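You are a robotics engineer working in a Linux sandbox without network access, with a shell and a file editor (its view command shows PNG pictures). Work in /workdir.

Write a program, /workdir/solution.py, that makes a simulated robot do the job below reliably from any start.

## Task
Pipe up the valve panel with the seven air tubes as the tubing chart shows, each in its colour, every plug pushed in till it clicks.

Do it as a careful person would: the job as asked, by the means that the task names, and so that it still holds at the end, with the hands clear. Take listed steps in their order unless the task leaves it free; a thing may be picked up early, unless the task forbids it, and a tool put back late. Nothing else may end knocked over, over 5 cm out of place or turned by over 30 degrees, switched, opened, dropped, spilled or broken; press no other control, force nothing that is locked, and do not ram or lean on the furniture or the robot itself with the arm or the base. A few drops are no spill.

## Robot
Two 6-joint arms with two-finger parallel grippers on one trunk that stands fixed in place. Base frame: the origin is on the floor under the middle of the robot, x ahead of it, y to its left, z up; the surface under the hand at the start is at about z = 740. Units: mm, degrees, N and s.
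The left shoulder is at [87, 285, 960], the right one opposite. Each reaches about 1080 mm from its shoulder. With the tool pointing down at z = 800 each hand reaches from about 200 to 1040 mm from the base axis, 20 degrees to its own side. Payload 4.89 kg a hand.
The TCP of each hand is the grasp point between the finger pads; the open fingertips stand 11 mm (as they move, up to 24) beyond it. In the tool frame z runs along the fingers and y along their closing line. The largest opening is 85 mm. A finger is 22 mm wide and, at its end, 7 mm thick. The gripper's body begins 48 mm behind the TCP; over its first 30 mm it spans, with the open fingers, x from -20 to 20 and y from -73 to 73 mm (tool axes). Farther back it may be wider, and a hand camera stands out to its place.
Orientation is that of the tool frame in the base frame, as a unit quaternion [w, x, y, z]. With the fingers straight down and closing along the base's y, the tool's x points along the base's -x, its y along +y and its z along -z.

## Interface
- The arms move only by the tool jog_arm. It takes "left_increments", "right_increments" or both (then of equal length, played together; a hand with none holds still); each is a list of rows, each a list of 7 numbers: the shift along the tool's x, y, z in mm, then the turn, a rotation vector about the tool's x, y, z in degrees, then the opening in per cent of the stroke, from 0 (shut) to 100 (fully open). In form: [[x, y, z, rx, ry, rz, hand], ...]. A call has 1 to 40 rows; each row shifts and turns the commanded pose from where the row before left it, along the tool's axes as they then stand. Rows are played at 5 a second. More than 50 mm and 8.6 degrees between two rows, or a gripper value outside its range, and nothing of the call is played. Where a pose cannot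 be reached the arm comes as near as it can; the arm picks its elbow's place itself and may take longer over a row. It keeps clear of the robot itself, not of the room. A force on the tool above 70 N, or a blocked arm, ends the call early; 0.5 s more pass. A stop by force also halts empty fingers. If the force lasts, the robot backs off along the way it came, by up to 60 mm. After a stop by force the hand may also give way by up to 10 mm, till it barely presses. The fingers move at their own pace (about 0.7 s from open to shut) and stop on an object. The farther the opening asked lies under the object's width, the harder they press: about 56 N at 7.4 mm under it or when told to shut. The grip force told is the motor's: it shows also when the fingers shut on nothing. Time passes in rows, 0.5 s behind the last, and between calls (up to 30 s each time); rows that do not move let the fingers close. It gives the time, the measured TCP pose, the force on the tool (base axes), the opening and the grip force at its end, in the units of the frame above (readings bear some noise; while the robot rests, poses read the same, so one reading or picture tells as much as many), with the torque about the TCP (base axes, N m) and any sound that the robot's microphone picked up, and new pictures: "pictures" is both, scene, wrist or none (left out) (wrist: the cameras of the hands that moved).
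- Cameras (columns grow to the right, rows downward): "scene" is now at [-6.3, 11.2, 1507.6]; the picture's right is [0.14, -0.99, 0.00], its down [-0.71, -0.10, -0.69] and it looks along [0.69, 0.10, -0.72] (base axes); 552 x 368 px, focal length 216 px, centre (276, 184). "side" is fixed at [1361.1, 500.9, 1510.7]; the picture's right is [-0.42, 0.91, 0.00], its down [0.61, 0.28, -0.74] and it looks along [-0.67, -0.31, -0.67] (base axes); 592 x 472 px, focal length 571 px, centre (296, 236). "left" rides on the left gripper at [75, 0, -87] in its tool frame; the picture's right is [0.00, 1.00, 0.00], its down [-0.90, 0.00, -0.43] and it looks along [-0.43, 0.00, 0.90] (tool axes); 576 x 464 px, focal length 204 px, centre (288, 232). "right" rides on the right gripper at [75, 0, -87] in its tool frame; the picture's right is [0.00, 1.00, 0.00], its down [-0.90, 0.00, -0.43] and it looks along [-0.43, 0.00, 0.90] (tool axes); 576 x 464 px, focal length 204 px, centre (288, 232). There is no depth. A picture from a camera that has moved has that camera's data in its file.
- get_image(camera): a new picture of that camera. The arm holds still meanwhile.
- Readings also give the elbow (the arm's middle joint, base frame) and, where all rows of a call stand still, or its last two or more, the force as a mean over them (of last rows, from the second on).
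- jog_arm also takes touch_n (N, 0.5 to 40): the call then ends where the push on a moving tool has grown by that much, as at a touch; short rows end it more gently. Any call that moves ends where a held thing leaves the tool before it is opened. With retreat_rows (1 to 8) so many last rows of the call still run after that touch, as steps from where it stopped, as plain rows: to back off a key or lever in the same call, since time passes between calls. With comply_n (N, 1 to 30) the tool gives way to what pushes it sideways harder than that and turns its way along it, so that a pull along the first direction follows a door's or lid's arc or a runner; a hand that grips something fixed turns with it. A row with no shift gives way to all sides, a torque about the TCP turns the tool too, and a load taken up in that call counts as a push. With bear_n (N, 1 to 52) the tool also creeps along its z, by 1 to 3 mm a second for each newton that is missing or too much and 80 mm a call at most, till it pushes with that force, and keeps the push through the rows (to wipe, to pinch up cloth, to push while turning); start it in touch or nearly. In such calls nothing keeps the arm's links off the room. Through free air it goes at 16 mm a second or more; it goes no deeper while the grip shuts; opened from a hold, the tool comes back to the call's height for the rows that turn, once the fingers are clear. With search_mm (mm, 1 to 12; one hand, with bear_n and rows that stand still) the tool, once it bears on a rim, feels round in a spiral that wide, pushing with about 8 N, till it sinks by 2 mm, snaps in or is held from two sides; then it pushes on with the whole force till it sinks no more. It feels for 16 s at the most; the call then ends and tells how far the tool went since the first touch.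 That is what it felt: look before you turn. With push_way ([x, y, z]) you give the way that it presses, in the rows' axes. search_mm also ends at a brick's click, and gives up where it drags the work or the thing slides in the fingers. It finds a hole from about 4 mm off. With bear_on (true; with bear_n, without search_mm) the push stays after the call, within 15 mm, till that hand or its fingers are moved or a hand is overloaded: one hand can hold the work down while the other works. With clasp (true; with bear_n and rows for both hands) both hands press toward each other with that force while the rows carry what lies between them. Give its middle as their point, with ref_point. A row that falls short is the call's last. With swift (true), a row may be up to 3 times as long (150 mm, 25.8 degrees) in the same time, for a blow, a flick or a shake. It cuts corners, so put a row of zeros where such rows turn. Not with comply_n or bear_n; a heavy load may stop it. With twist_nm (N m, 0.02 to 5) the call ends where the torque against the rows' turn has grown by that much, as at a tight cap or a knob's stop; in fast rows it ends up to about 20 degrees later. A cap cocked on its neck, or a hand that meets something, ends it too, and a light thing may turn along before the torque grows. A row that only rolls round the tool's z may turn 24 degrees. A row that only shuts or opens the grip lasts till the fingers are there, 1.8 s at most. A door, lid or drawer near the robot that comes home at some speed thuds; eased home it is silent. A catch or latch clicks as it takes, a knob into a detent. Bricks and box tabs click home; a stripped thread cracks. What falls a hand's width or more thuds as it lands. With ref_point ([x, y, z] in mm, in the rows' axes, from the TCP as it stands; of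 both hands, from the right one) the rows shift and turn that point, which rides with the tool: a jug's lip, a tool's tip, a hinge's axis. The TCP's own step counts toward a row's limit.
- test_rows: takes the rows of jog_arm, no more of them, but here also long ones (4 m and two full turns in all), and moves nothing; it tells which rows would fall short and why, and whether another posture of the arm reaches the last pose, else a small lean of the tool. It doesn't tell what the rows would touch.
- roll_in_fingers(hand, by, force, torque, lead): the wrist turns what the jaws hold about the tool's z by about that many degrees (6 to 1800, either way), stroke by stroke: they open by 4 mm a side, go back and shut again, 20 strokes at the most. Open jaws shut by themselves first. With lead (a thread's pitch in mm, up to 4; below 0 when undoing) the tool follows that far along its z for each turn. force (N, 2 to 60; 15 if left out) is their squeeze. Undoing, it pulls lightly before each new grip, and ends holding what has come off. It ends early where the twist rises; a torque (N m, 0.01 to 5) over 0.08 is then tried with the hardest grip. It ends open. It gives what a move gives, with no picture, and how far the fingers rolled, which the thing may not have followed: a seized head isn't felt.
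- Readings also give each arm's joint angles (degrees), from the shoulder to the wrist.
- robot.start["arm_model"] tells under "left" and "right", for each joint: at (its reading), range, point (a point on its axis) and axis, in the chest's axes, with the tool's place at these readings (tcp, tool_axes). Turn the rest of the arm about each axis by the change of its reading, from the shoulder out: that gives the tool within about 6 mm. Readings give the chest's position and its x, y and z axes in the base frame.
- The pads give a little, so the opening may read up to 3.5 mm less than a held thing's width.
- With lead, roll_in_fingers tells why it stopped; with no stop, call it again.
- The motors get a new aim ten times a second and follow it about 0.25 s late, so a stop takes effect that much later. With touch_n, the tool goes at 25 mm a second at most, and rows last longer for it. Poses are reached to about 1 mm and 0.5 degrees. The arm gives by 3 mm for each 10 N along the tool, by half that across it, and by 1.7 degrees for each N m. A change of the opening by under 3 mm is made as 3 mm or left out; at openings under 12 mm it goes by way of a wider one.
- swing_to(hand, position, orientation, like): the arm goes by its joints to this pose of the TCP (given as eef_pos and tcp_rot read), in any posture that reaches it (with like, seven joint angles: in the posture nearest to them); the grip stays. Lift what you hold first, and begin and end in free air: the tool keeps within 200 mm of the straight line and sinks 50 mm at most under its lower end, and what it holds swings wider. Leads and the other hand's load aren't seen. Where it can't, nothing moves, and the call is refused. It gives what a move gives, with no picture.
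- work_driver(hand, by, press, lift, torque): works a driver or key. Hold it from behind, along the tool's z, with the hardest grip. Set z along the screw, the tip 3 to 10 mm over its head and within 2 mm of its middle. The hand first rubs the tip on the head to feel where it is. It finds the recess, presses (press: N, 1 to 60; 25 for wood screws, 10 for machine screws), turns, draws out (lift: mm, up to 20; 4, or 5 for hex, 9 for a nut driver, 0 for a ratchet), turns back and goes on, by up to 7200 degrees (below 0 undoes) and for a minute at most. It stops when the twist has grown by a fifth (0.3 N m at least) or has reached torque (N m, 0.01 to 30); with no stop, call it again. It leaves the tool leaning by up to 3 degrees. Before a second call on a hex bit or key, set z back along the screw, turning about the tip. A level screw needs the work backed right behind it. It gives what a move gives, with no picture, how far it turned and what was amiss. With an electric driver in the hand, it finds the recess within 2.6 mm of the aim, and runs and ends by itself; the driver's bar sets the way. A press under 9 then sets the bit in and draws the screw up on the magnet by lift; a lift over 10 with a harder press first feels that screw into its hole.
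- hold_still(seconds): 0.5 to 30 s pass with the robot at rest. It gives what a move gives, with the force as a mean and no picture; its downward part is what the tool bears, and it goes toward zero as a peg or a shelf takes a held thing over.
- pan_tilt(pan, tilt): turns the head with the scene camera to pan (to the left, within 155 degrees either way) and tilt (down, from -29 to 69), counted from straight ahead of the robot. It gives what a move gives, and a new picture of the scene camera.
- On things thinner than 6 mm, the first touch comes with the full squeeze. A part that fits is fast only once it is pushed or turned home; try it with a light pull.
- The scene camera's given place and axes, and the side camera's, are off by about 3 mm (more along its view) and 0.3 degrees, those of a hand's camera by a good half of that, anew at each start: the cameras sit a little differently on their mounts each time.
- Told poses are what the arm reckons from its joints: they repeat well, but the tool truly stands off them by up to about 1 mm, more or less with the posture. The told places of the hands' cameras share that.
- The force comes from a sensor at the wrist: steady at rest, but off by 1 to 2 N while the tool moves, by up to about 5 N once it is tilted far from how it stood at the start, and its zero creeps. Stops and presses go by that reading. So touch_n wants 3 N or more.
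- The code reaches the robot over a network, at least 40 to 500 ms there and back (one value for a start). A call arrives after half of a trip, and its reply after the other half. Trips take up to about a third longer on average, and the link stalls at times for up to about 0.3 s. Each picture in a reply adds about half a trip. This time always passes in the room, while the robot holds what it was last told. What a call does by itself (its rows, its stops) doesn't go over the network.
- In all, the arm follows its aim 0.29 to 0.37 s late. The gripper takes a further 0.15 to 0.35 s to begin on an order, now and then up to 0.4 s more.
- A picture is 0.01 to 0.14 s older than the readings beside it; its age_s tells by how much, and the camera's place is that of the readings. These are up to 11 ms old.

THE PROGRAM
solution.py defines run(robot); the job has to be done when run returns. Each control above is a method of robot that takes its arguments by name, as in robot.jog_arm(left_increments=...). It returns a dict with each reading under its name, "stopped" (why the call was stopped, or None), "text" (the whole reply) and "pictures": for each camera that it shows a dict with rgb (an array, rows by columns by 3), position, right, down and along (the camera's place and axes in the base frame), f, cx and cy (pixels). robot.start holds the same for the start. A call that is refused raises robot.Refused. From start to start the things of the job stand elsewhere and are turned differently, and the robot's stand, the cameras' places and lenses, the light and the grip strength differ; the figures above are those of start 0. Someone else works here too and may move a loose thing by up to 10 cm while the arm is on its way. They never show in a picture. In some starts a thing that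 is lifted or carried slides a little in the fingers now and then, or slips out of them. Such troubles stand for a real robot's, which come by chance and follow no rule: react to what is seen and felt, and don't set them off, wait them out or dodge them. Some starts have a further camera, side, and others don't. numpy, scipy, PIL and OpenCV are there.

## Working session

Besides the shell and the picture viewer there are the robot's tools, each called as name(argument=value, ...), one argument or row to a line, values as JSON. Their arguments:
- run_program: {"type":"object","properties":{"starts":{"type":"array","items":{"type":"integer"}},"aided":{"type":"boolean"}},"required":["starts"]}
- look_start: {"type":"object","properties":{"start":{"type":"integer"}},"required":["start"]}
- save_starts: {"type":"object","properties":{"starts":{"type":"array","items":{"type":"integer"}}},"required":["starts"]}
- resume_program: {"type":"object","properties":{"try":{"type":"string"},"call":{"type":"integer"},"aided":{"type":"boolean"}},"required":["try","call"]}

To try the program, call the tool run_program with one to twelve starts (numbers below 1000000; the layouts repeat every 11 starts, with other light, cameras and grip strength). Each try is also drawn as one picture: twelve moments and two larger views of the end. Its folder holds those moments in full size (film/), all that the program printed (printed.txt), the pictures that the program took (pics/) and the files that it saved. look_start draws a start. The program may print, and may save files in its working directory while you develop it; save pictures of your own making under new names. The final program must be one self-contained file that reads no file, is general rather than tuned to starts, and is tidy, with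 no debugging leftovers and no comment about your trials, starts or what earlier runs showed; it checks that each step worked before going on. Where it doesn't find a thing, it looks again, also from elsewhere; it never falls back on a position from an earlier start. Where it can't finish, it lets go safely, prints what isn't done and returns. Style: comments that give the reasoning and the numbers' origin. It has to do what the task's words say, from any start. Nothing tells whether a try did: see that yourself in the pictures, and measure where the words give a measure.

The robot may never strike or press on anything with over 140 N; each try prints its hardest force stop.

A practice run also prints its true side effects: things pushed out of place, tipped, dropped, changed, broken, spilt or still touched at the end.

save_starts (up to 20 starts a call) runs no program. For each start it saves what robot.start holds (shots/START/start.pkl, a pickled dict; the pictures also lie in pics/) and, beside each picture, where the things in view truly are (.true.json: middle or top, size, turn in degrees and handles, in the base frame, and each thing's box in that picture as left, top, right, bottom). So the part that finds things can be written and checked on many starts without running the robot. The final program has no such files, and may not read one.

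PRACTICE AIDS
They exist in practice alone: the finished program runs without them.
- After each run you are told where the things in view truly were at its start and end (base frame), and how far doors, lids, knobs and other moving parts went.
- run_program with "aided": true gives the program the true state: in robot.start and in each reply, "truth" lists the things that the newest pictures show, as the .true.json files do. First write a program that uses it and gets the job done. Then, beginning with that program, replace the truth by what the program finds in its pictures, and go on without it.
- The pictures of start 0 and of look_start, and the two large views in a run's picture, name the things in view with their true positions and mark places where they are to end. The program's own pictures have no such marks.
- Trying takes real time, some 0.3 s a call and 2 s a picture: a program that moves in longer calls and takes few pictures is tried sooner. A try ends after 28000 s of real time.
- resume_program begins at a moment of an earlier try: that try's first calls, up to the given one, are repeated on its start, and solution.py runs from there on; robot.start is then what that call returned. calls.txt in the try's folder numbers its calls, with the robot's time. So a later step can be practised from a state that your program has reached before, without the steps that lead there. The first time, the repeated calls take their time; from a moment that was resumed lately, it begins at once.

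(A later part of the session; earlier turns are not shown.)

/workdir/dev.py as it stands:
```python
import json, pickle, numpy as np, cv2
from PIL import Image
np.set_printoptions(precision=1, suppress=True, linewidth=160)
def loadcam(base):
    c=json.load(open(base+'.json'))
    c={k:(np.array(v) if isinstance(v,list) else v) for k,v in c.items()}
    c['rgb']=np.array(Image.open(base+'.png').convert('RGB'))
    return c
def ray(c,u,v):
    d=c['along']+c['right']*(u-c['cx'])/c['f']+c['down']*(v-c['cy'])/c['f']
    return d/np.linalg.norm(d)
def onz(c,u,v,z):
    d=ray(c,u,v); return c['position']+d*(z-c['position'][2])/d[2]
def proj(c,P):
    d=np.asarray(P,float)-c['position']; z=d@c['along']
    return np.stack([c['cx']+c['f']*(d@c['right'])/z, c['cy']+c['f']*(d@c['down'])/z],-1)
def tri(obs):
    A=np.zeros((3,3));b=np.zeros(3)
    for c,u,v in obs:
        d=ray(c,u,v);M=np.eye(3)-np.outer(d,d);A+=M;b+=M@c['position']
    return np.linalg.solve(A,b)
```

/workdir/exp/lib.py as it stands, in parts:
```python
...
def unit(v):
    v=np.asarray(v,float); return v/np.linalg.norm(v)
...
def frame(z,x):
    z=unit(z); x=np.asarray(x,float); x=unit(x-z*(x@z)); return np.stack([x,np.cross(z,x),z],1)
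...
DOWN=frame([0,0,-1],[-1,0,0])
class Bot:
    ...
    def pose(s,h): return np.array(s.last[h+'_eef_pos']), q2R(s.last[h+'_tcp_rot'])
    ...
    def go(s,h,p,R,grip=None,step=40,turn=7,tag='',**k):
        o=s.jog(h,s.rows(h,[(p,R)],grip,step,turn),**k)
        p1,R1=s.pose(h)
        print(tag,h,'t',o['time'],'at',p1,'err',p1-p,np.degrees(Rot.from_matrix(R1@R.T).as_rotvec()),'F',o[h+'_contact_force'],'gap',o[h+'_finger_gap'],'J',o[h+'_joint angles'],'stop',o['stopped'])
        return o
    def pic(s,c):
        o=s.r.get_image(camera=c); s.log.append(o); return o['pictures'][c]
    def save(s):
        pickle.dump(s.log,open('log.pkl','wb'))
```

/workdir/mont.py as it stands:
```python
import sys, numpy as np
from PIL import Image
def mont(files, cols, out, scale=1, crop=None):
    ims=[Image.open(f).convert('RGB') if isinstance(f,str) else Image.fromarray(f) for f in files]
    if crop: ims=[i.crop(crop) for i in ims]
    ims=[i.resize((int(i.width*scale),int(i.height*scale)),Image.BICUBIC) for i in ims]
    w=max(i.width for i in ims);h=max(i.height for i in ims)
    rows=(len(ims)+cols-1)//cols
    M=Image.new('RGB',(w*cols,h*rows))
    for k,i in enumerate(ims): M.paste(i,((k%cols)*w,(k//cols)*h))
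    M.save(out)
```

View /workdir/runs/002_start0/film.png

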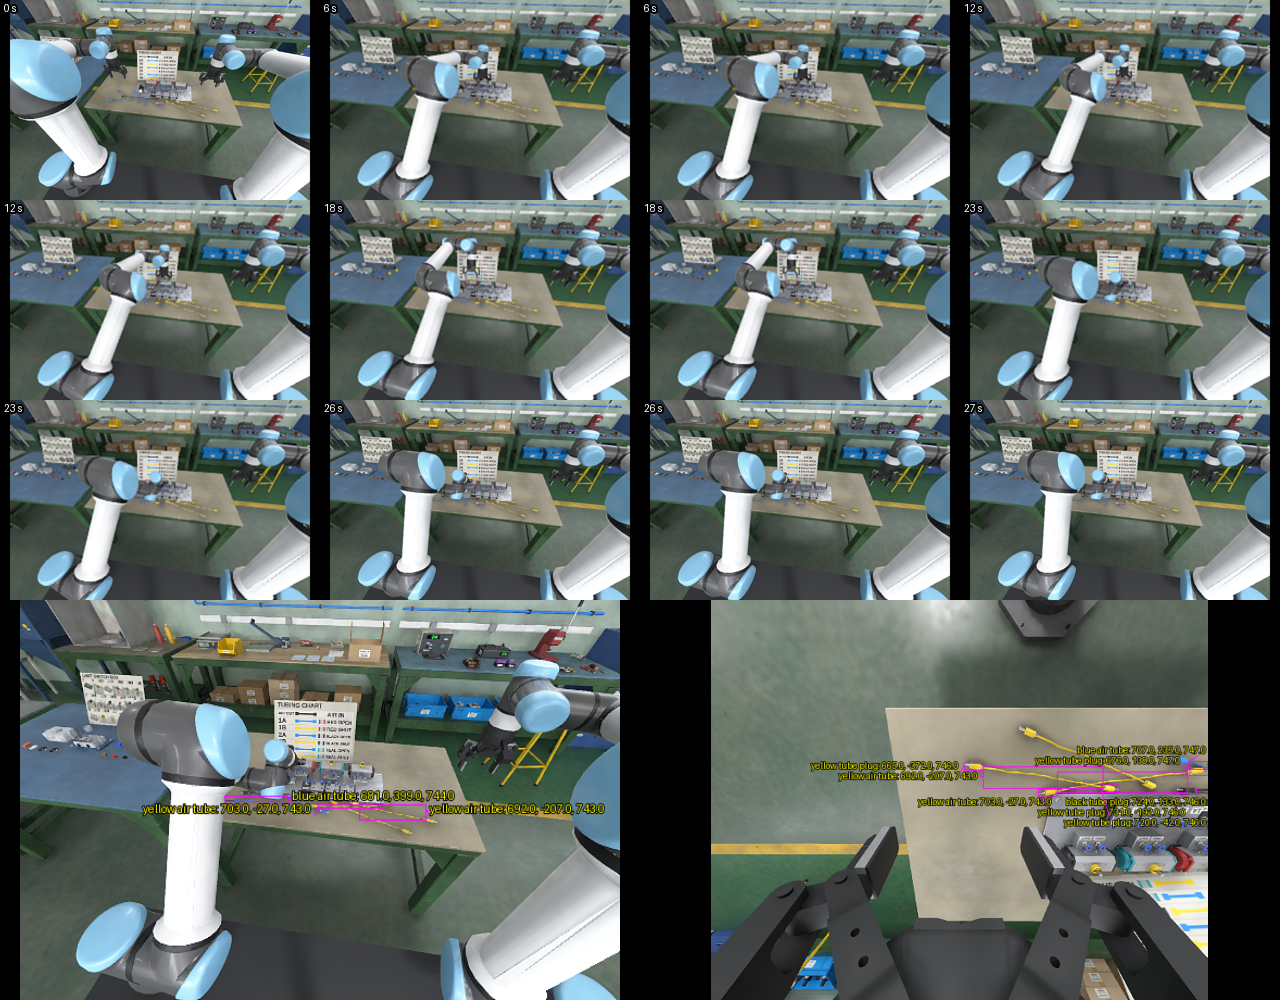

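```bash
cd /workdir; python3 -c "
from mont import *
d='runs/002_start0/pics/'
def L(n): return np.array(Image.open(d+n+'.png').convert('RGB'))[::-1,::-1].copy()
mont([L(n) for n in ['002_left','003_left','007_left','009_left']],2,'v/a.png',1.6)
mont([L(n) for n in ['011_left','014_left','015_left','019_left']],2,'v/b.png',1.6)
mont([d+'020_side.png'],1,'v/c.png',2)
"
```

```text
(no output)
```

View /workdir/v/a.png

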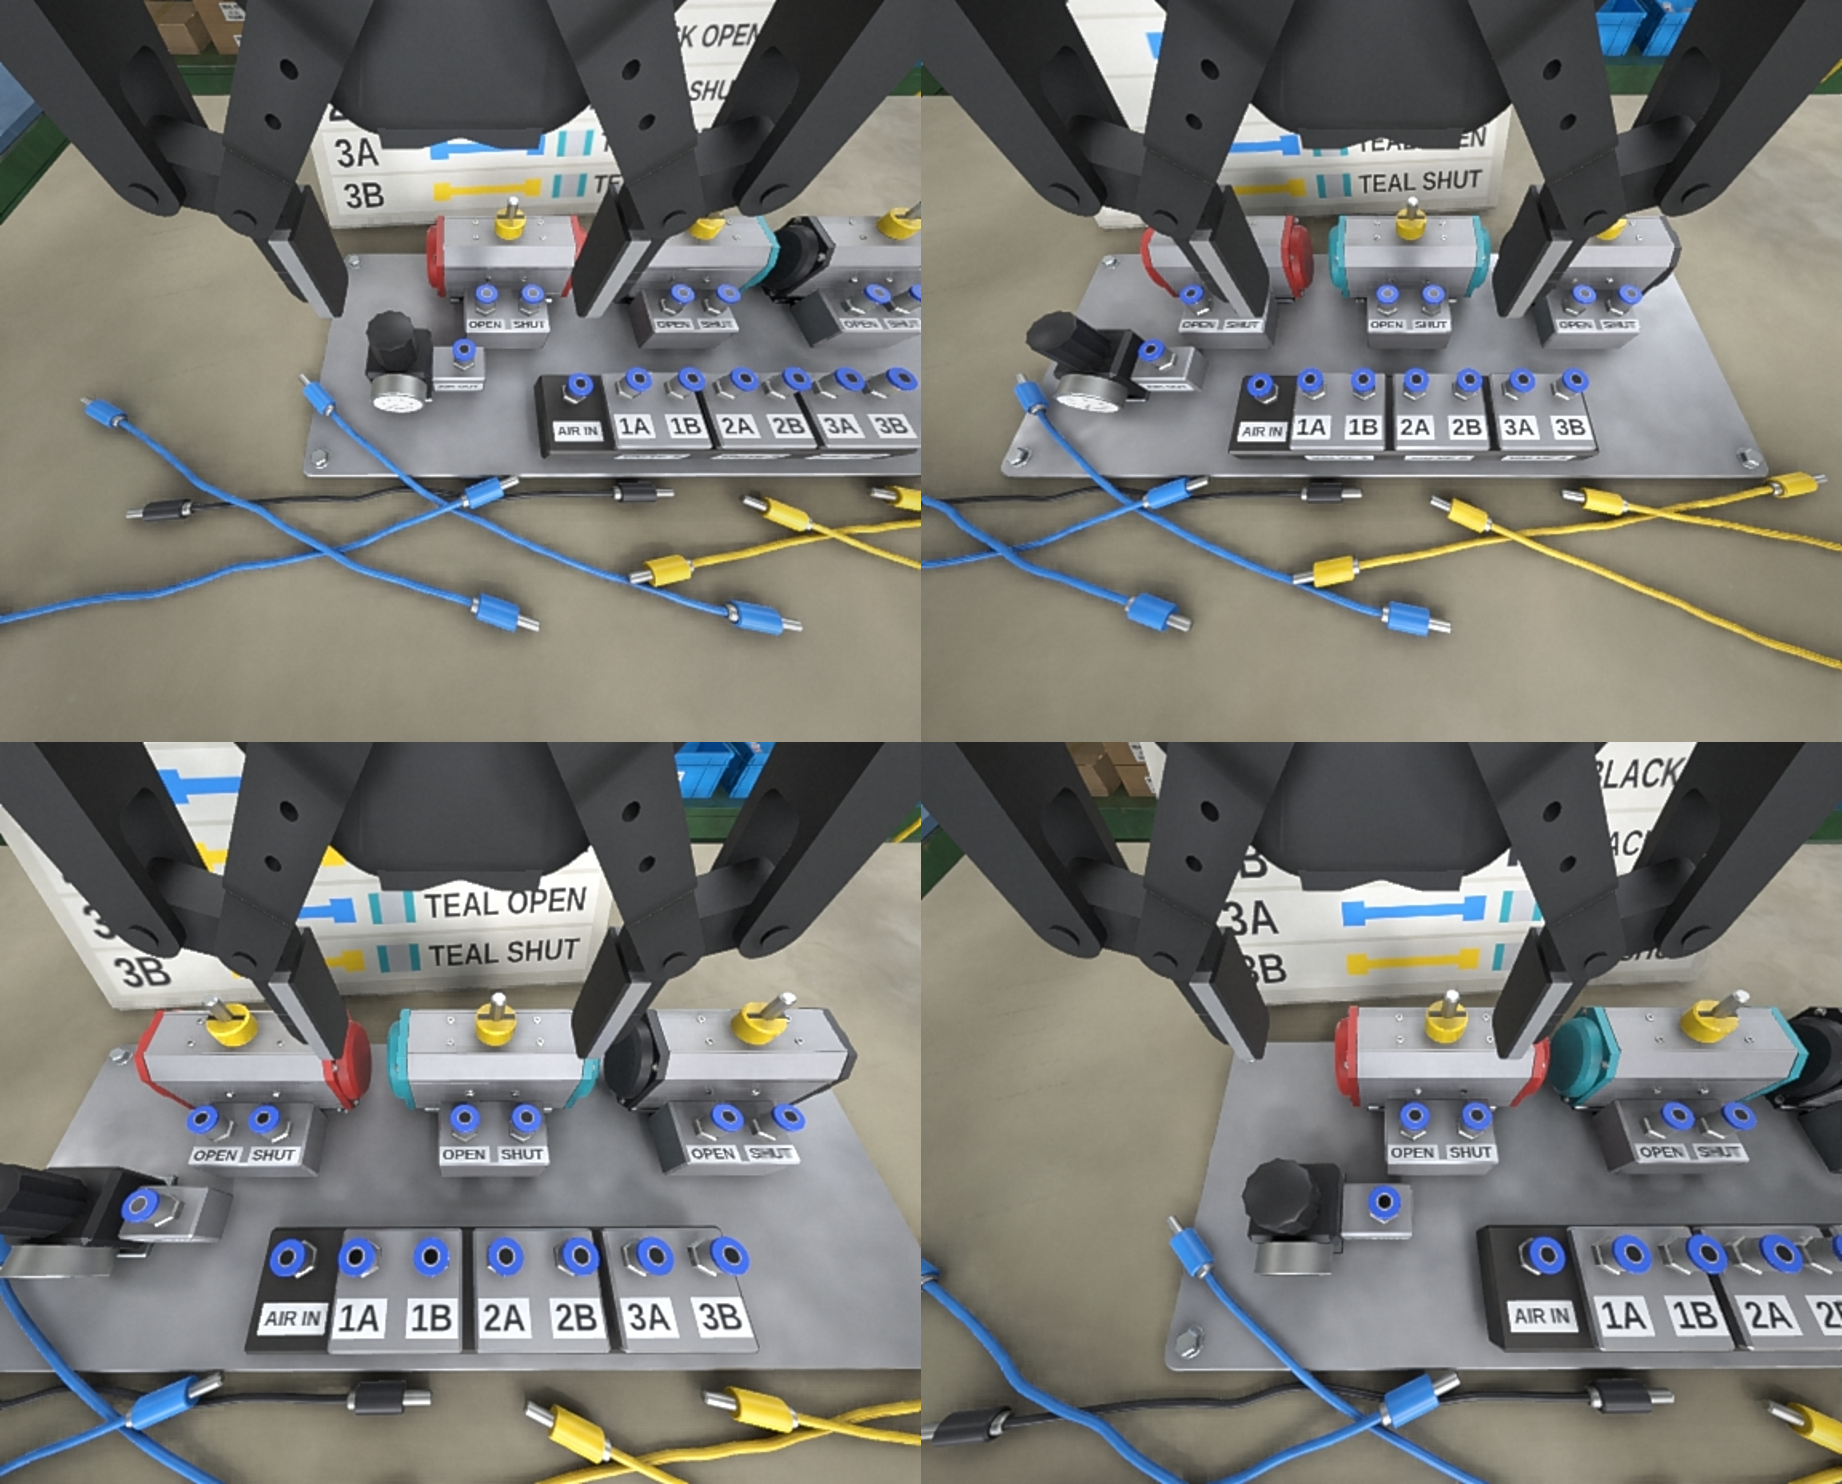

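View /workdir/v/b.png

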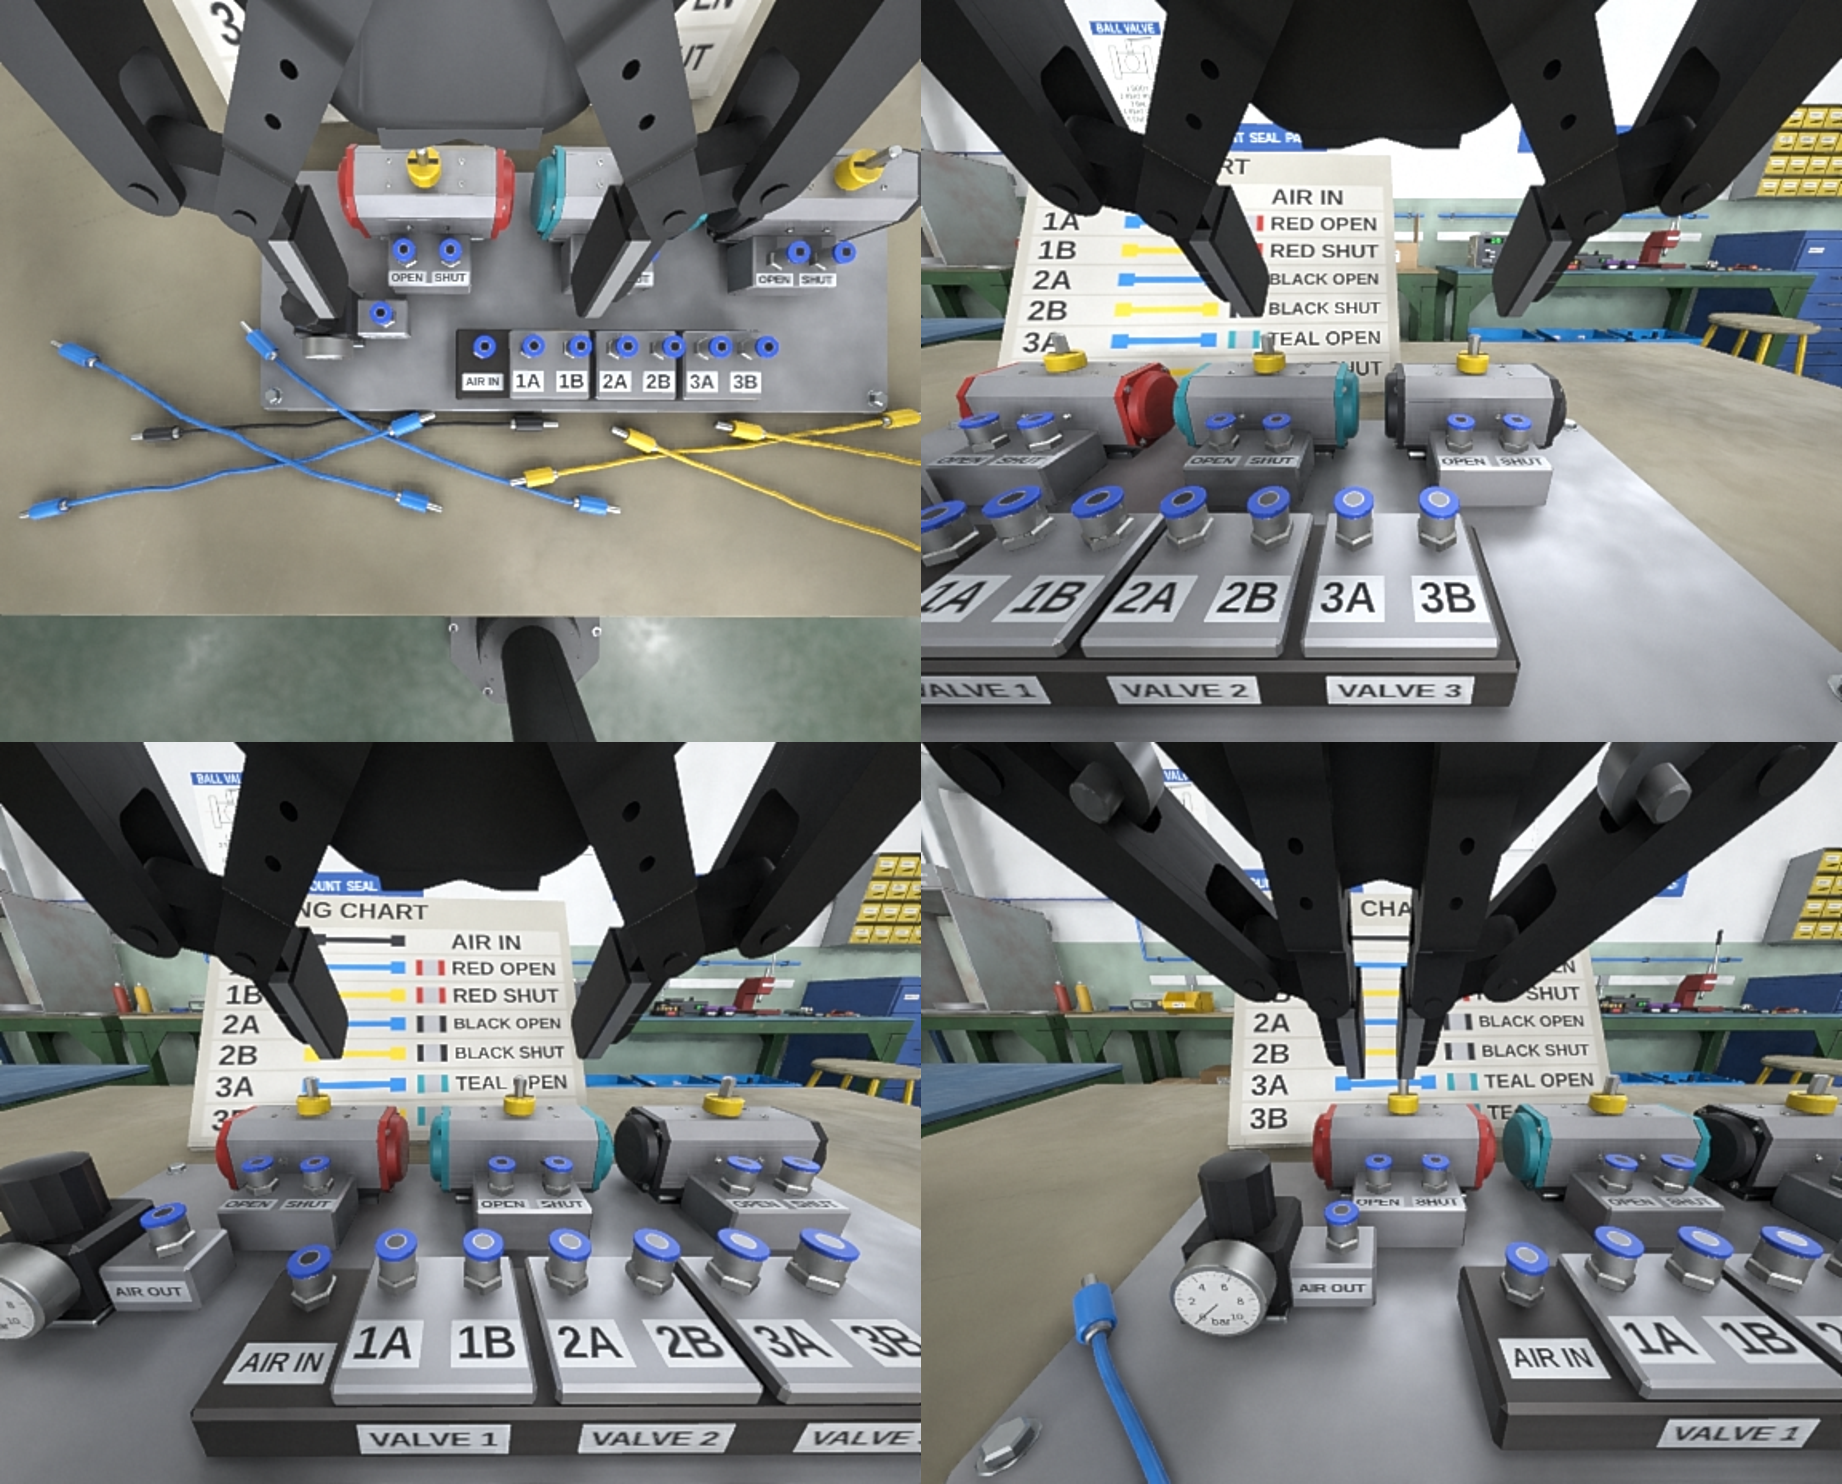

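View /workdir/v/c.png

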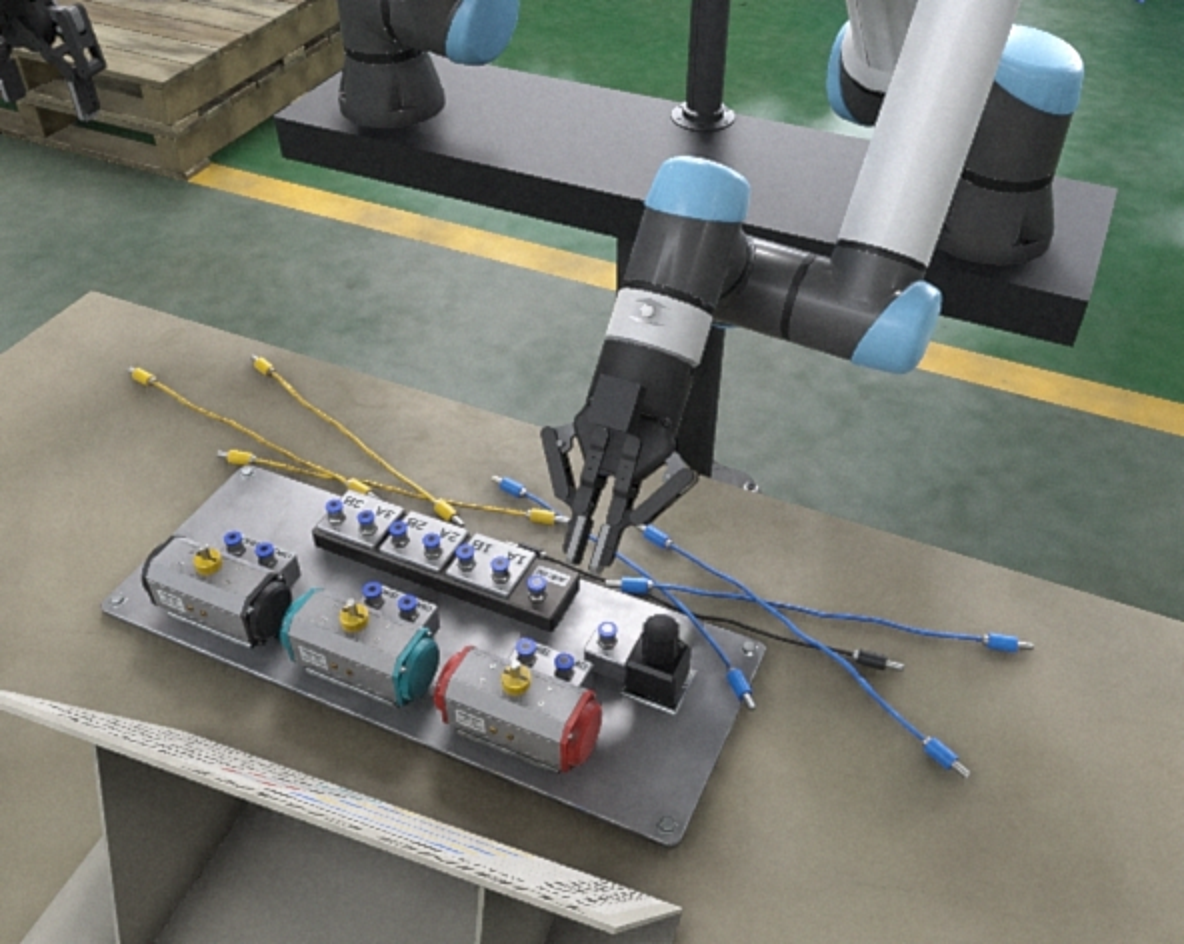

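```bash
cd /workdir; cat > t1.py <<'E'
from dev import *
from scipy.optimize import least_squares
d='runs/002_start0/pics/'
names=['002','003','005','006','007','009','011','013','014','015','017']
cams=[loadcam(d+n+'_left') for n in names]
def rings(c):
    rgb=c['rgb'].astype(np.float32); r,g,b=rgb[...,0],rgb[...,1],rgb[...,2]
    m=(b-np.maximum(r,g)>45)&((g-r)/(b-r+1e-3)<0.3)
    n,lab,st,ce=cv2.connectedComponentsWithStats(m.astype(np.uint8))
    out=[]
    for i in range(1,n):
        if st[i,4]<25: continue
        mm=(lab==i).astype(np.uint8)
        cs,h=cv2.findContours(mm,cv2.RETR_CCOMP,cv2.CHAIN_APPROX_NONE)
        if len(cs)<2: continue
        full=np.zeros_like(mm); cv2.drawContours(full,cs,0,1,-1) 
        import scipy.ndimage as N
        hole=N.binary_fill_holes(mm)&(mm==0)
        if hole.sum()<5: continue
        y,x=np.nonzero(hole); out.append((x.mean()+.5,y.mean()+.5,hole.sum(),st[i,4]))
    return out
guess=[[787,184,795]]+[[787,152-34*i,800] for i in range(6)]+[[809,258,795]]+[[860,y,800] for y in (246,216,116,86,-43,-73)]
P=np.array(guess,float)
R=[rings(c) for c in cams]
for c,r,n in zip(cams,R,names):
    print(n,[tuple(np.round(onz(c,u,v,800)[:2]).astype(int).tolist()) for u,v,_,_ in r])
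pickle.dump((cams,R),open('v/t1.pkl','wb'))
c=cams[4]; print(c['rgb'][::-1,::-1][312,170:190], c['rgb'][::-1,::-1][412,95:105])
E
python3 t1.py
```

```text
002 [(785, 186), (789, -18), (789, 15), (789, 49), (789, 82), (789, 115), (789, 149), (810, 259), (856, -39), (856, 68), (856, 102), (856, 209), (856, 243)]
003 [(785, 177), (789, -21), (789, 12), (789, 45), (788, 79), (788, 112), (788, 146), (809, 253), (856, -77), (856, 64), (856, 97), (855, 238), (856, -44)]
005 [(784, 168), (788, -24), (788, 9), (788, 42), (788, 76), (788, 109), (788, 143), (855, -82), (855, -49), (855, 92), (855, 201), (855, 234)]
006 [(789, -24), (789, 9), (789, 42), (789, 76), (789, 109), (789, 143), (857, -82), (856, -49), (856, 59), (856, 92), (856, 200)]
007 [(790, 112), (790, 145), (789, 176), (790, -21), (790, 12), (790, 45), (790, 78), (812, 252), (858, 63), (858, 96), (857, 204), (857, 237), (858, -77), (858, -44)]
009 [(790, 115), (790, 149), (790, 187), (790, 82), (813, 258), (858, 69), (858, 102), (858, 209), (858, 242)]
011 [(790, -19), (790, 14), (790, 47), (789, 81), (789, 114), (789, 147), (789, 182), (812, 257), (858, -74), (857, -41), (857, 207), (858, 241)]
013 [(790, -20), (789, 13), (789, 47), (790, 80), (788, 179), (789, 113), (789, 147), (812, 255), (857, -76), (857, -43), (857, 65), (857, 98), (857, 206)]
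014 [(787, -24), (787, 10), (787, 43), (787, 76), (787, 110), (787, 143), (852, -80), (853, -47), (852, 60), (853, 93)]
015 [(779, 175), (788, -21), (788, 12), (788, 46), (788, 79), (788, 112), (787, 146), (806, 250), (853, 64), (853, 97)]
017 [(779, 187), (788, 81), (788, 115), (788, 148), (806, 257), (853, 209), (853, 241)]
[[ 56  55  55]
 [ 56  55  55]
 [ 55  55  58]
 [ 52  54  65]
 [ 43  49  76]
 [ 41  55 103]
 [ 53  74 145]
 [ 65  93 181]
 [ 78 110 213]
 [ 73 110 223]
 [ 69 109 228]
 [ 67 108 229]
 [ 68 109 229]
 [ 70 110 228]
 [ 73 112 226]
 [ 73 109 214]
 [ 69  99 190]
 [ 52  73 145]
 [ 63  75 121]
 [130 135 157]] [[ 62 133 215]
 [ 65 137 219]
 [ 66 138 220]
 [ 67 138 221]
 [ 67 139 223]
 [ 64 139 223]
 [ 61 139 225]
 [ 60 141 227]
 [ 62 145 232]
 [ 60 145 234]]
```

```bash
cd /workdir; cat > t2.py <<'E'
from dev import *
from scipy.optimize import least_squares
from scipy.spatial.transform import Rotation as Rot
np.set_printoptions(precision=2)
cams,R=pickle.load(open('v/t1.pkl','rb'))
P=np.array([[789,180,793]]+[[789,146-33.4*i,800] for i in range(6)]+[[812,255,797]]+[[857,y,800] for y in (239,206,98,64,-43,-77)],float)
obs=[]
for k,(c,r) in enumerate(zip(cams,R)):
    uv=proj(c,P)
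    for u,v,_,_ in r:
        dd=np.hypot(uv[:,0]-u,uv[:,1]-v); j=dd.argmin()
        if dd[j]<14: obs.append((k,j,u,v))
print(len(obs))
def cam2(c,x):
    M=np.stack([c['right'],c['down'],c['along']],1)
    M2=M@Rot.from_rotvec(np.radians(x[3:6])).as_matrix()
    return dict(c,position=c['position']+M@x[:3],right=M2[:,0],down=M2[:,1],along=M2[:,2],f=c['f']*(1+x[6]/100))
def res(x,w):
    Q=x[8:].reshape(-1,3); cs=[cam2(c,x) for c in cams]
    o=[]
    for k,j,u,v in obs:
        p=proj(cs[k],Q[j]); n=(p-[288,232])/204.5
        p=[288,232]+204.5*n*(1+x[7]*(n@n)/100)
        o.append(p-[u,v])
    return np.concatenate([np.ravel(o),x[:8]*w])
for w in (np.ones(8)*1e3,np.array([.15,.15,.15,1.5,1.5,1.5,1e3,1e3]),np.array([.15,.15,.15,1.5,1.5,1.5,.1,.1])):
    s=least_squares(res,np.r_[np.zeros(8),P.ravel()],args=(w,))
    print(s.x[:8],np.sqrt(np.mean(s.fun[:-8]**2))); print(s.x[8:].reshape(-1,3).T)
    e=s.fun[:-8].reshape(-1,2)
    print(np.array([e[[o[0]==k for o in obs]].mean(0) for k in range(len(cams))]).T)
E
python3 t2.py
```

```text
124
[-0. -0. -0.  0. -0.  0. -0. -0.] 0.6528606356199554
[[789.82 789.72 789.87 790.07 789.98 790.07 790.1  813.35 859.56 859.41 859.93 860.07 860.27 860.29]
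 [181.4  146.53 112.47  78.49  44.36  10.32 -23.7  258.26 241.54 207.49  96.69  62.74 -48.49 -82.6 ]
 [789.57 797.53 797.41 797.22 797.13 796.96 796.81 794.02 795.42 795.42 795.1  795.   794.11 793.99]]
[[-0.85  0.    0.35  0.18  0.5  -0.54 -0.63 -0.62  0.23  0.58  0.35]
 [-0.22  0.2   0.49  0.89 -0.   -0.56  0.25  0.41 -0.78 -1.01 -1.05]]
[ 1.33 -1.75 -1.25 -0.05 -0.16  0.17 -0.   -0.  ] 0.1777203885947198
[[787.97 787.9  787.89 787.95 787.88 787.86 787.82 811.91 858.25 858.05 858.01 857.92 857.87 857.96]
 [182.34 147.34 113.23  79.24  45.11  11.07 -22.97 259.32 242.37 208.23  97.17  63.19 -48.08 -82.21]
 [789.08 797.13 797.06 796.94 796.98 796.88 796.8  793.47 795.09 795.25 795.18 795.14 794.91 794.75]]
[[-0.13  0.05  0.28 -0.25  0.09  0.01  0.2  -0.17  0.1  -0.07 -0.09]
 [-0.06 -0.01 -0.09  0.27 -0.01  0.03 -0.04 -0.06 -0.13 -0.04  0.14]]
[ 1.06 -1.16 -0.24  0.06 -0.16  0.17 -0.62 -0.01] 0.1635063389098681
[[788.15 788.12 788.12 788.17 788.08 788.06 788.02 812.09 858.34 858.17 858.13 858.06 857.98 858.14]
 [182.1  147.1  112.99  79.    44.85  10.81 -23.21 259.12 242.14 207.99  96.95  62.94 -48.36 -82.55]
 [789.39 797.4  797.33 797.2  797.28 797.19 797.11 793.7  795.41 795.54 795.43 795.37 795.19 794.93]]
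[[-0.03  0.06  0.18 -0.23  0.08 -0.05  0.23 -0.16  0.08 -0.07 -0.05]
 [ 0.    0.05 -0.02  0.25 -0.08 -0.04 -0.04 -0.06 -0.11 -0.06  0.16]]
```

```bash
cd /workdir; cat >> dev.py <<'E'
def ortho(c,x0,x1,y0,y1,z,res):
    xs=np.arange(x1,x0,-res);ys=np.arange(y1,y0,-res)
    X,Y=np.meshgrid(xs,ys,indexing='ij')
    uv=proj(c,np.stack([X,Y,np.full_like(X,z)],-1)).astype(np.float32)-.5
    return cv2.remap(c['rgb'],uv[...,0],uv[...,1],cv2.INTER_CUBIC)
E
python3 -c "
from dev import *
d='runs/002_start0/pics/'
o=[]
for n,(x,y) in [('007',(724,133)),('007',(705,45)),('003',(676,138))]:
    c=loadcam(d+n+'_left'); im=ortho(c,x-20,x+20,y-35,y+35,746.5,0.05)
    im[::100,::2]=255; im[::2,::100]=255
    o.append(im)
Image.fromarray(np.vstack(o)).resize((933,1600)).save('v/a.png')
"
cat > exp/e2.py <<'E'
def truth_plugs(o):
    T=o['truth']
    if isinstance(T,dict): T=T.get('things',T)
    return T
def run(robot):
    b=Bot(robot)
    print(str(robot.start['truth'])[:600])
    h='left'
    b.go('right',[560,-450,1050],DOWN)
    c=np.array([584.,-3,746.5]); d=unit([0.0,-1,0]); Z=np.array([0,0,1.])
    al=np.radians(35)
    R=frame(d*np.cos(al)-Z*np.sin(al),Z)
    # grip point in the tool frame: middle of the chord
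    hgt=5.5
    corner=np.array([-11,0,23.5]); dt=R.T@d; ut=R.T@Z
    front=corner+ut*hgt+dt*hgt*np.tan(al)
    low=np.array([11,0,23.5])
    # plug centre: the sleeve's front end is 6 mm ahead of it
    ct=front+dt*((low-front)@dt)+dt*(1.5-6)
    print('ct',ct,'front',front)
    b.go(h,c-R@ct+Z*60,R,grip=35,pictures='wrist')
    b.go(h,c-R@ct+Z*15,R,pictures='wrist')
    b.go(h,c-R@ct,R,step=5,touch_n=5,pictures='wrist'); b.pic('side')
    o=b.go(h,b.pose(h)[0],R,grip=0,pictures='wrist'); print(o['text'][:700])
    b.go(h,c-R@ct+Z*60,R,pictures='wrist'); b.pic('side')
    b.go(h,c-R@ct+Z*160+[0,60,0],R,pictures='wrist'); b.pic('side')
    b.go(h,c-R@ct+Z*300+[0,150,0],R,pictures='wrist'); b.pic('side')
    o=b.go(h,c-R@ct+Z*400+[0,200,0],R,pictures='both'); b.pic('side'); b.pic('side'); b.pic('side')
    R2=frame([np.sin(al),0,-np.cos(al)],-Z)
    b.go(h,[600,150,1100],R2,pictures='both'); b.pic('side')
    b.go(h,[600,150,950],R2,pictures='both'); b.pic('side')
    b.go(h,[680,100,870],R2,pictures='both'); b.pic('side')
    b.save()
E
cat exp/lib.py exp/e2.py > solution.py
```

```text
(no output)
```

View /workdir/v/a.png

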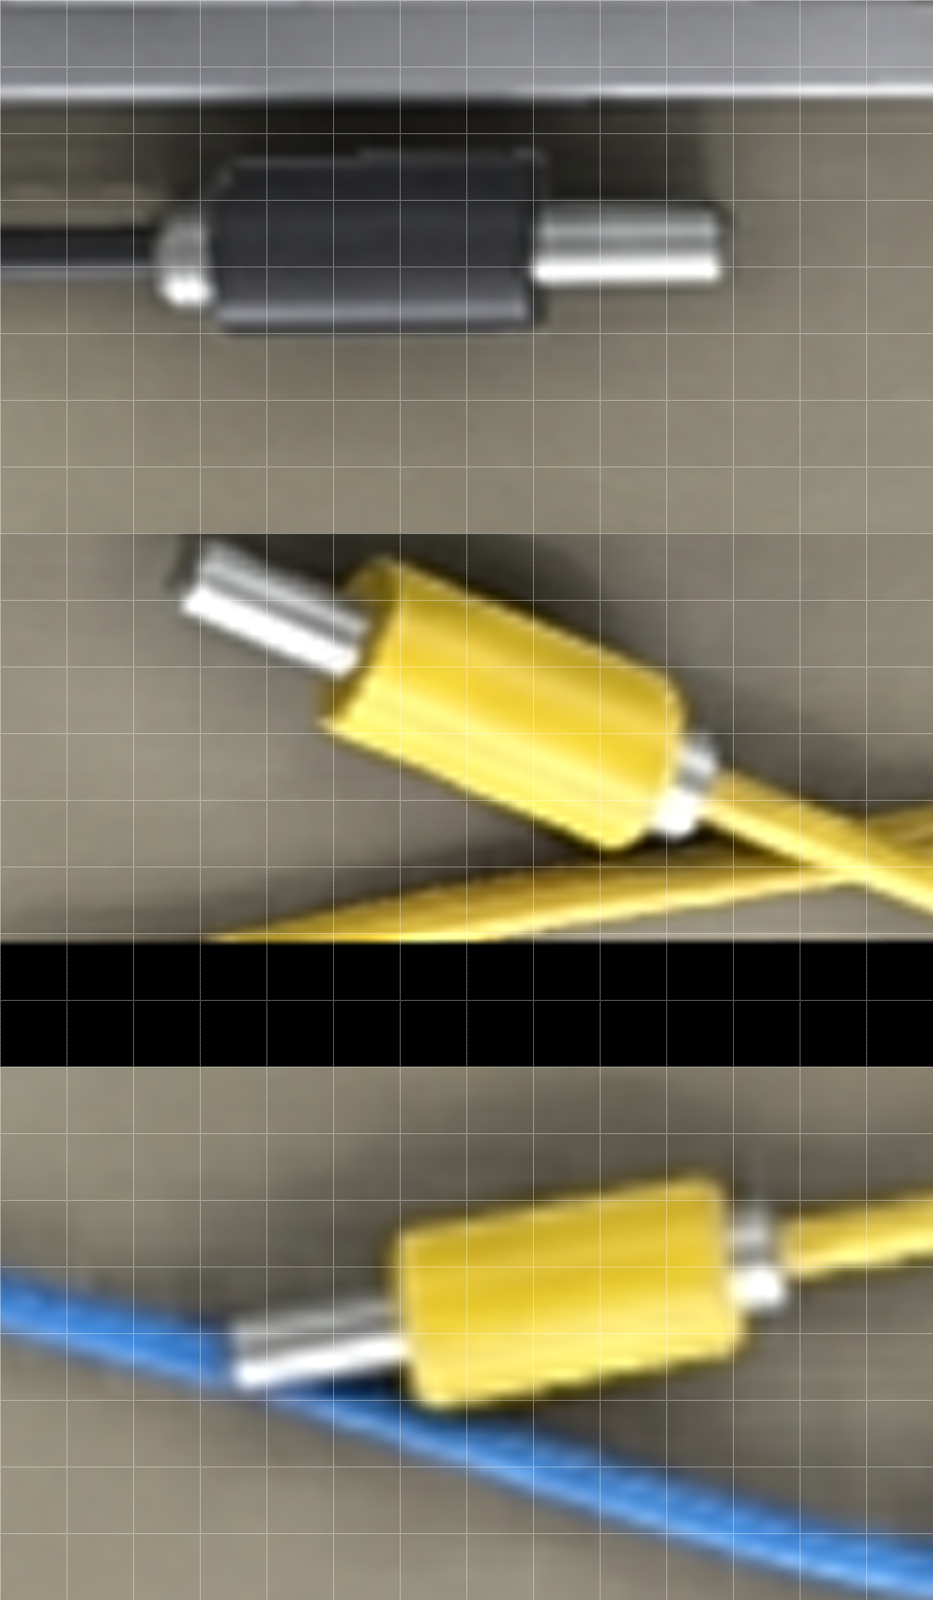

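run_program(
  starts=[1],
  aided=true,
)

```text
start 1: the program ran to its end; ended at 30 s after 22 calls; force stops 0; side effects: none; picture: runs/003_start1/film.png
truly, at the start (base frame, mm): black air tube middle [673.0, 137.0, 743.0]; black tube plug middle [673.0, 304.0, 746.0], turned -93.0 degrees; black tube plug middle [673.0, -30.0, 746.0], turned -24.0 degrees; blue air tube middle [640.0, 191.0, 743.0]; blue tube plug middle [648.0, 358.0, 746.0], turned -156.0 degrees; blue tube plug middle [632.0, 24.0, 746.0], turned -16.0 degrees; yellow air tube middle [674.0, -300.0, 743.0]; yellow tube plug middle [631.0, -139.0, 746.0], turned 5.0 degrees; yellow tube plug middle [723.0, -460.0, 746.0], turned -155.0 degrees; blue air tube middle [587.0, 164.0, 743.0]; blue tube plug middle [590.0, 331.0, 746.0], turned -154.0 degrees; blue tube plug middle [584.0, -3.0, 746.0], turned -15.0 degrees; yellow air tube middle [595.0, -214.0, 743.0]; yellow tube plug middle [626.0, -50.0, 746.0], turned -24.0 degrees; yellow tube plug middle [564.0, -378.0, 746.0], turned -179.0 degrees; blue air tube middle [553.0, 196.0, 743.0]
truly, at the end (base frame, mm): black air tube middle [673.0, 137.0, 743.0]; black tube plug middle [673.0, 304.0, 746.0], turned -93.0 degrees; black tube plug middle [673.0, -30.0, 746.0], turned -24.0 degrees; blue air tube middle [640.0, 191.0, 743.0]; blue tube plug middle [648.0, 358.0, 746.0], turned -156.0 degrees; blue tube plug middle [632.0, 24.0, 746.0], turned -16.0 degrees; yellow air tube middle [674.0, -300.0, 743.0]; yellow tube plug middle [631.0, -139.0, 746.0], turned 5.0 degrees; yellow tube plug middle [723.0, -460.0, 746.0], turned -155.0 degrees; blue air tube middle [586.0, 159.0, 743.0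]; blue tube plug middle [590.0, 326.0, 747.0], turned -1.0 degrees; blue tube plug middle [585.0, -8.0, 747.0], turned 0.0 degrees; yellow air tube middle [595.0, -214.0, 743.0]; yellow tube plug middle [626.0, -50.0, 746.0], turned -24.0 degrees; yellow tube plug middle [564.0, -378.0, 746.0], turned -179.0 degrees; blue air tube middle [553.0, 196.0, 743.0]
4] F [-0.1, 1.3, 0.8] gap 29.6 J [7.3, 38.7, 0.0, 113.7, 162.9, 35.6, 102.8] stop None
 left t 7.3 at [583.1  18.3 778.2] err [-0.9   0.24 -0.29] [-0.09  0.07  0.14] F [-0.3, 1.2, 0.8] gap 29.6 J [7.4, 44.8, 0.0, 113.2, 168.4, 35.5, 102.9] stop None
 left t 9.4 at [584.   18.  763.8] err [ 0.   -0.06  0.31] [ 0.2   0.07 -0.4 ] F [-0.1, 0.6, 0.5] gap 29.6 J [7.5, 46.6, 0.0, 112.4, 169.0, 35.8, 102.3] stop None
 left t 11.5 at [584.   18.1 763.8] err [0.  0.1 0. ] [0.09 0.11 0.22] F [-0.2, 0.7, 0.9] gap 12.7 J [7.5, 46.7, 0.0, 112.7, 170.1, 35.9, 103.2] stop None
time: 11.5
left_eef_pos: [584.0, 18.1, 763.8]
left_tcp_rot: [0.326, 0.629, -0.626, 0.326]
left_contact_force: [-0.2, 0.7, 0.9]
left_ft_torque: [-0.03, -0.05, 0.06]
left_finger_gap: 12.7
left_gripper_force: 51.8
left_joint angles: [7.5, 46.7, 0.0, 112.7, 170.1, 35.9, 103.2]
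left_elbow: [366.1, 373.0, 1250.9]
right_eef_pos: [560.6, -449.9, 1049.5]
right_tcp_rot: [0.0, 0.0, 1.0, 0.001]
right_contact_force: [-0.5, 0.4, 0.9]
right_ft_torque: [-0.05, -0.07, 0.0]
right_finger_gap: 85.3
right_gripper_force: 0.0
right_joint angles: [-18.9, 0.3, 0.0, 103.5, 103.7, 89.9, -18.9]
right_elbow: [63.7, -414.1, 1385.0]
left joints allow a turn about the tool's z of: [270.0, -70.0]
chest position: [0.0, -0.0,
 left t 13.0 at [584.2  18.1 823.1] err [ 0.2   0.04 -0.39] [ 0.09 -0.47 -0.21] F [-0.3, 0.8, -0.3] gap 0.0 J [7.5, 38.8, 0.0, 113.7, 163.2, 35.8, 102.5] stop stopped in row 2 (left hand): the held thing left the tool; the commanded pose is now the measured one
 left t 14.9 at [583.9  78.  923.7] err [-0.1  -0.06  0.21] [-0.09  0.    0.  ] F [0.1, 0.7, 0.0] gap 0.0 J [1.0, 22.9, 0.0, 115.4, 139.8, 34.9, 91.8] stop None
 left t 17.2 at [ 584.   168.7 1063.7] err [0.   0.64 0.21] [-0.09  0.    0.  ] F [-0.1, 1.0, -0.2] gap 0.0 J [-9.0, 7.1, 0.0, 106.6, 101.2, 35.9, 74.6] stop None
 left t 19.1 at [ 583.1  217.5 1163.1] err [-0.9  -0.56 -0.39] [-0.09 -0.14  0.07] F [0.0, 0.5, 0.1] gap 0.0 J [-14.4, 3.0, 0.0, 94.2, 77.7, 37.4, 65.9] stop None
 left t 24.8 at [ 599.9  149.9 1099.9] err [-0.1 -0.1 -0.1] [0.22 0.31 0.07] F [1.3, 0.7, -1.1] gap 0.0 J [18.0, 2.2, 0.0, 108.8, 144.4, 100.4, 14.9] stop None
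 left t 27.0 at [600.8 149.9 950.1] err [ 0.8 -0.1  0.1] [ 0.22 -0.06  0.07] F [1.5, 0.5, -0.9] gap 0.0 J [18.0, 14.6, 0.0, 120.8, 169.1, 100.5, 14.8] stop None
 left t 29.2 at [679.6  99.7 869.8] err [-0.4 -0.3 -0.2] [-0.18 -0.17  0.18] F [1.3, 0.2, -1.1] gap 0.0 J [20.2, 32.9, 0.0, 108.0, 174.3, 101.4, 17.0] stop None
```

```bash
cd /workdir; head -12 runs/003_start1/printed.txt; ls runs/003_start1/pics/*.png; cat >> mont.py <<'E'
def L(d,n,flip=True):
    a=np.array(Image.open(d+'/pics/'+n+'.png').convert('RGB'))
    return a[::-1,::-1].copy() if flip and ('left' in n or 'right' in n) else a
E
python3 -c "
from mont import *
import glob,os
d='runs/003_start1'
n=[os.path.basename(f)[:-4] for f in sorted(glob.glob(d+'/pics/*.png'))][4:]
n=[x for x in n if 'scene' not in x][:6]
print(n)
mont([L(d,x) for x in n],2,'v/a.png',1.4)
"
```

```text
[{'name': 'black air tube', 'centre': [673.0, 137.0, 743.0], 'corners': [[673.0, -9.0, 746.0], [673.0, -9.0, 746.0], [673.0, 283.0, 746.0], [673.0, 283.0, 746.0]], 'top_z': 747.0}, {'name': 'black tube plug', 'centre': [673.0, 304.0, 746.0], 'size': [13.0, 13.0, 38.0], 'yaw': -93.0, 'tilt': 90, 'foot_top_z': [740.0, 753.0]}, {'name': 'black tube plug', 'centre': [673.0, -30.0, 746.0], 'size': [13.0, 13.0, 38.0], 'yaw': -24.0, 'tilt': 90, 'foot_top_z': [740.0, 753.0]}, {'name': 'blue air tube', 'centre': [640.0, 191.0, 743.0], 'corners': [[633.0, 45.0, 746.0], [647.0, 337.0, 746.0], [647.0, 337
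 right t 2.0 at [ 560.6 -450.2 1049.6] err [ 0.6 -0.2 -0.4] [0.23 0.   0.  ] F [0.0, 0.2, 0.5] gap 85.3 J [-19.0, 0.3, 0.0, 103.4, 103.7, 89.8, -19.0] stop None
ct [-1.84  0.   27.  ] front [-4.29  0.   23.5 ]
 left t 5.9 at [584.   18.9 823.4] err [ 0.    0.84 -0.09] [-0.09  0.07  0.14] F [-0.1, 1.3, 0.8] gap 29.6 J [7.3, 38.7, 0.0, 113.7, 162.9, 35.6, 102.8] stop None
 left t 7.3 at [583.1  18.3 778.2] err [-0.9   0.24 -0.29] [-0.09  0.07  0.14] F [-0.3, 1.2, 0.8] gap 29.6 J [7.4, 44.8, 0.0, 113.2, 168.4, 35.5, 102.9] stop None
 left t 9.4 at [584.   18.  763.8] err [ 0.   -0.06  0.31] [ 0.2   0.07 -0.4 ] F [-0.1, 0.6, 0.5] gap 29.6 J [7.5, 46.6, 0.0, 112.4, 169.0, 35.8, 102.3] stop None
 left t 11.5 at [584.   18.1 763.8] err [0.  0.1 0. ] [0.09 0.11 0.22] F [-0.2, 0.7, 0.9] gap 12.7 J [7.5, 46.7, 0.0, 112.7, 170.1, 35.9, 103.2] stop None
time: 11.5
left_eef_pos: [584.0, 18.1, 763.8]
left_tcp_rot: [0.326, 0.629, -0.626, 0.326]
left_contact_force: [-0.2, 0.7, 0.9]
left_ft_torque: [-0.03, -0.05, 0.06]
runs/003_start1/pics/000_left.png
runs/003_start1/pics/000_right.png
runs/003_start1/pics/000_scene.png
runs/003_start1/pics/000_side.png
runs/003_start1/pics/002_left.png
runs/003_start1/pics/004_left.png
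runs/003_start1/pics/005_left.png
runs/003_start1/pics/006_side.png
runs/003_start1/pics/007_left.png
runs/003_start1/pics/009_left.png
runs/003_start1/pics/010_side.png
runs/003_start1/pics/011_left.png
runs/003_start1/pics/012_side.png
runs/003_start1/pics/013_left.png
runs/003_start1/pics/015_side.png
runs/003_start1/pics/016_left.png
runs/003_start1/pics/016_scene.png
runs/003_start1/pics/017_side.png
runs/003_start1/pics/018_side.png
runs/003_start1/pics/019_side.png
runs/003_start1/pics/020_left.png
runs/003_start1/pics/020_scene.png
runs/003_start1/pics/021_side.png
runs/003_start1/pics/022_left.png
runs/003_start1/pics/022_scene.png
runs/003_start1/pics/023_side.png
runs/003_start1/pics/024_left.png
runs/003_start1/pics/024_scene.png
runs/003_start1/pics/025_side.png
['002_left', '004_left', '005_left', '006_side', '007_left', '009_left']
```

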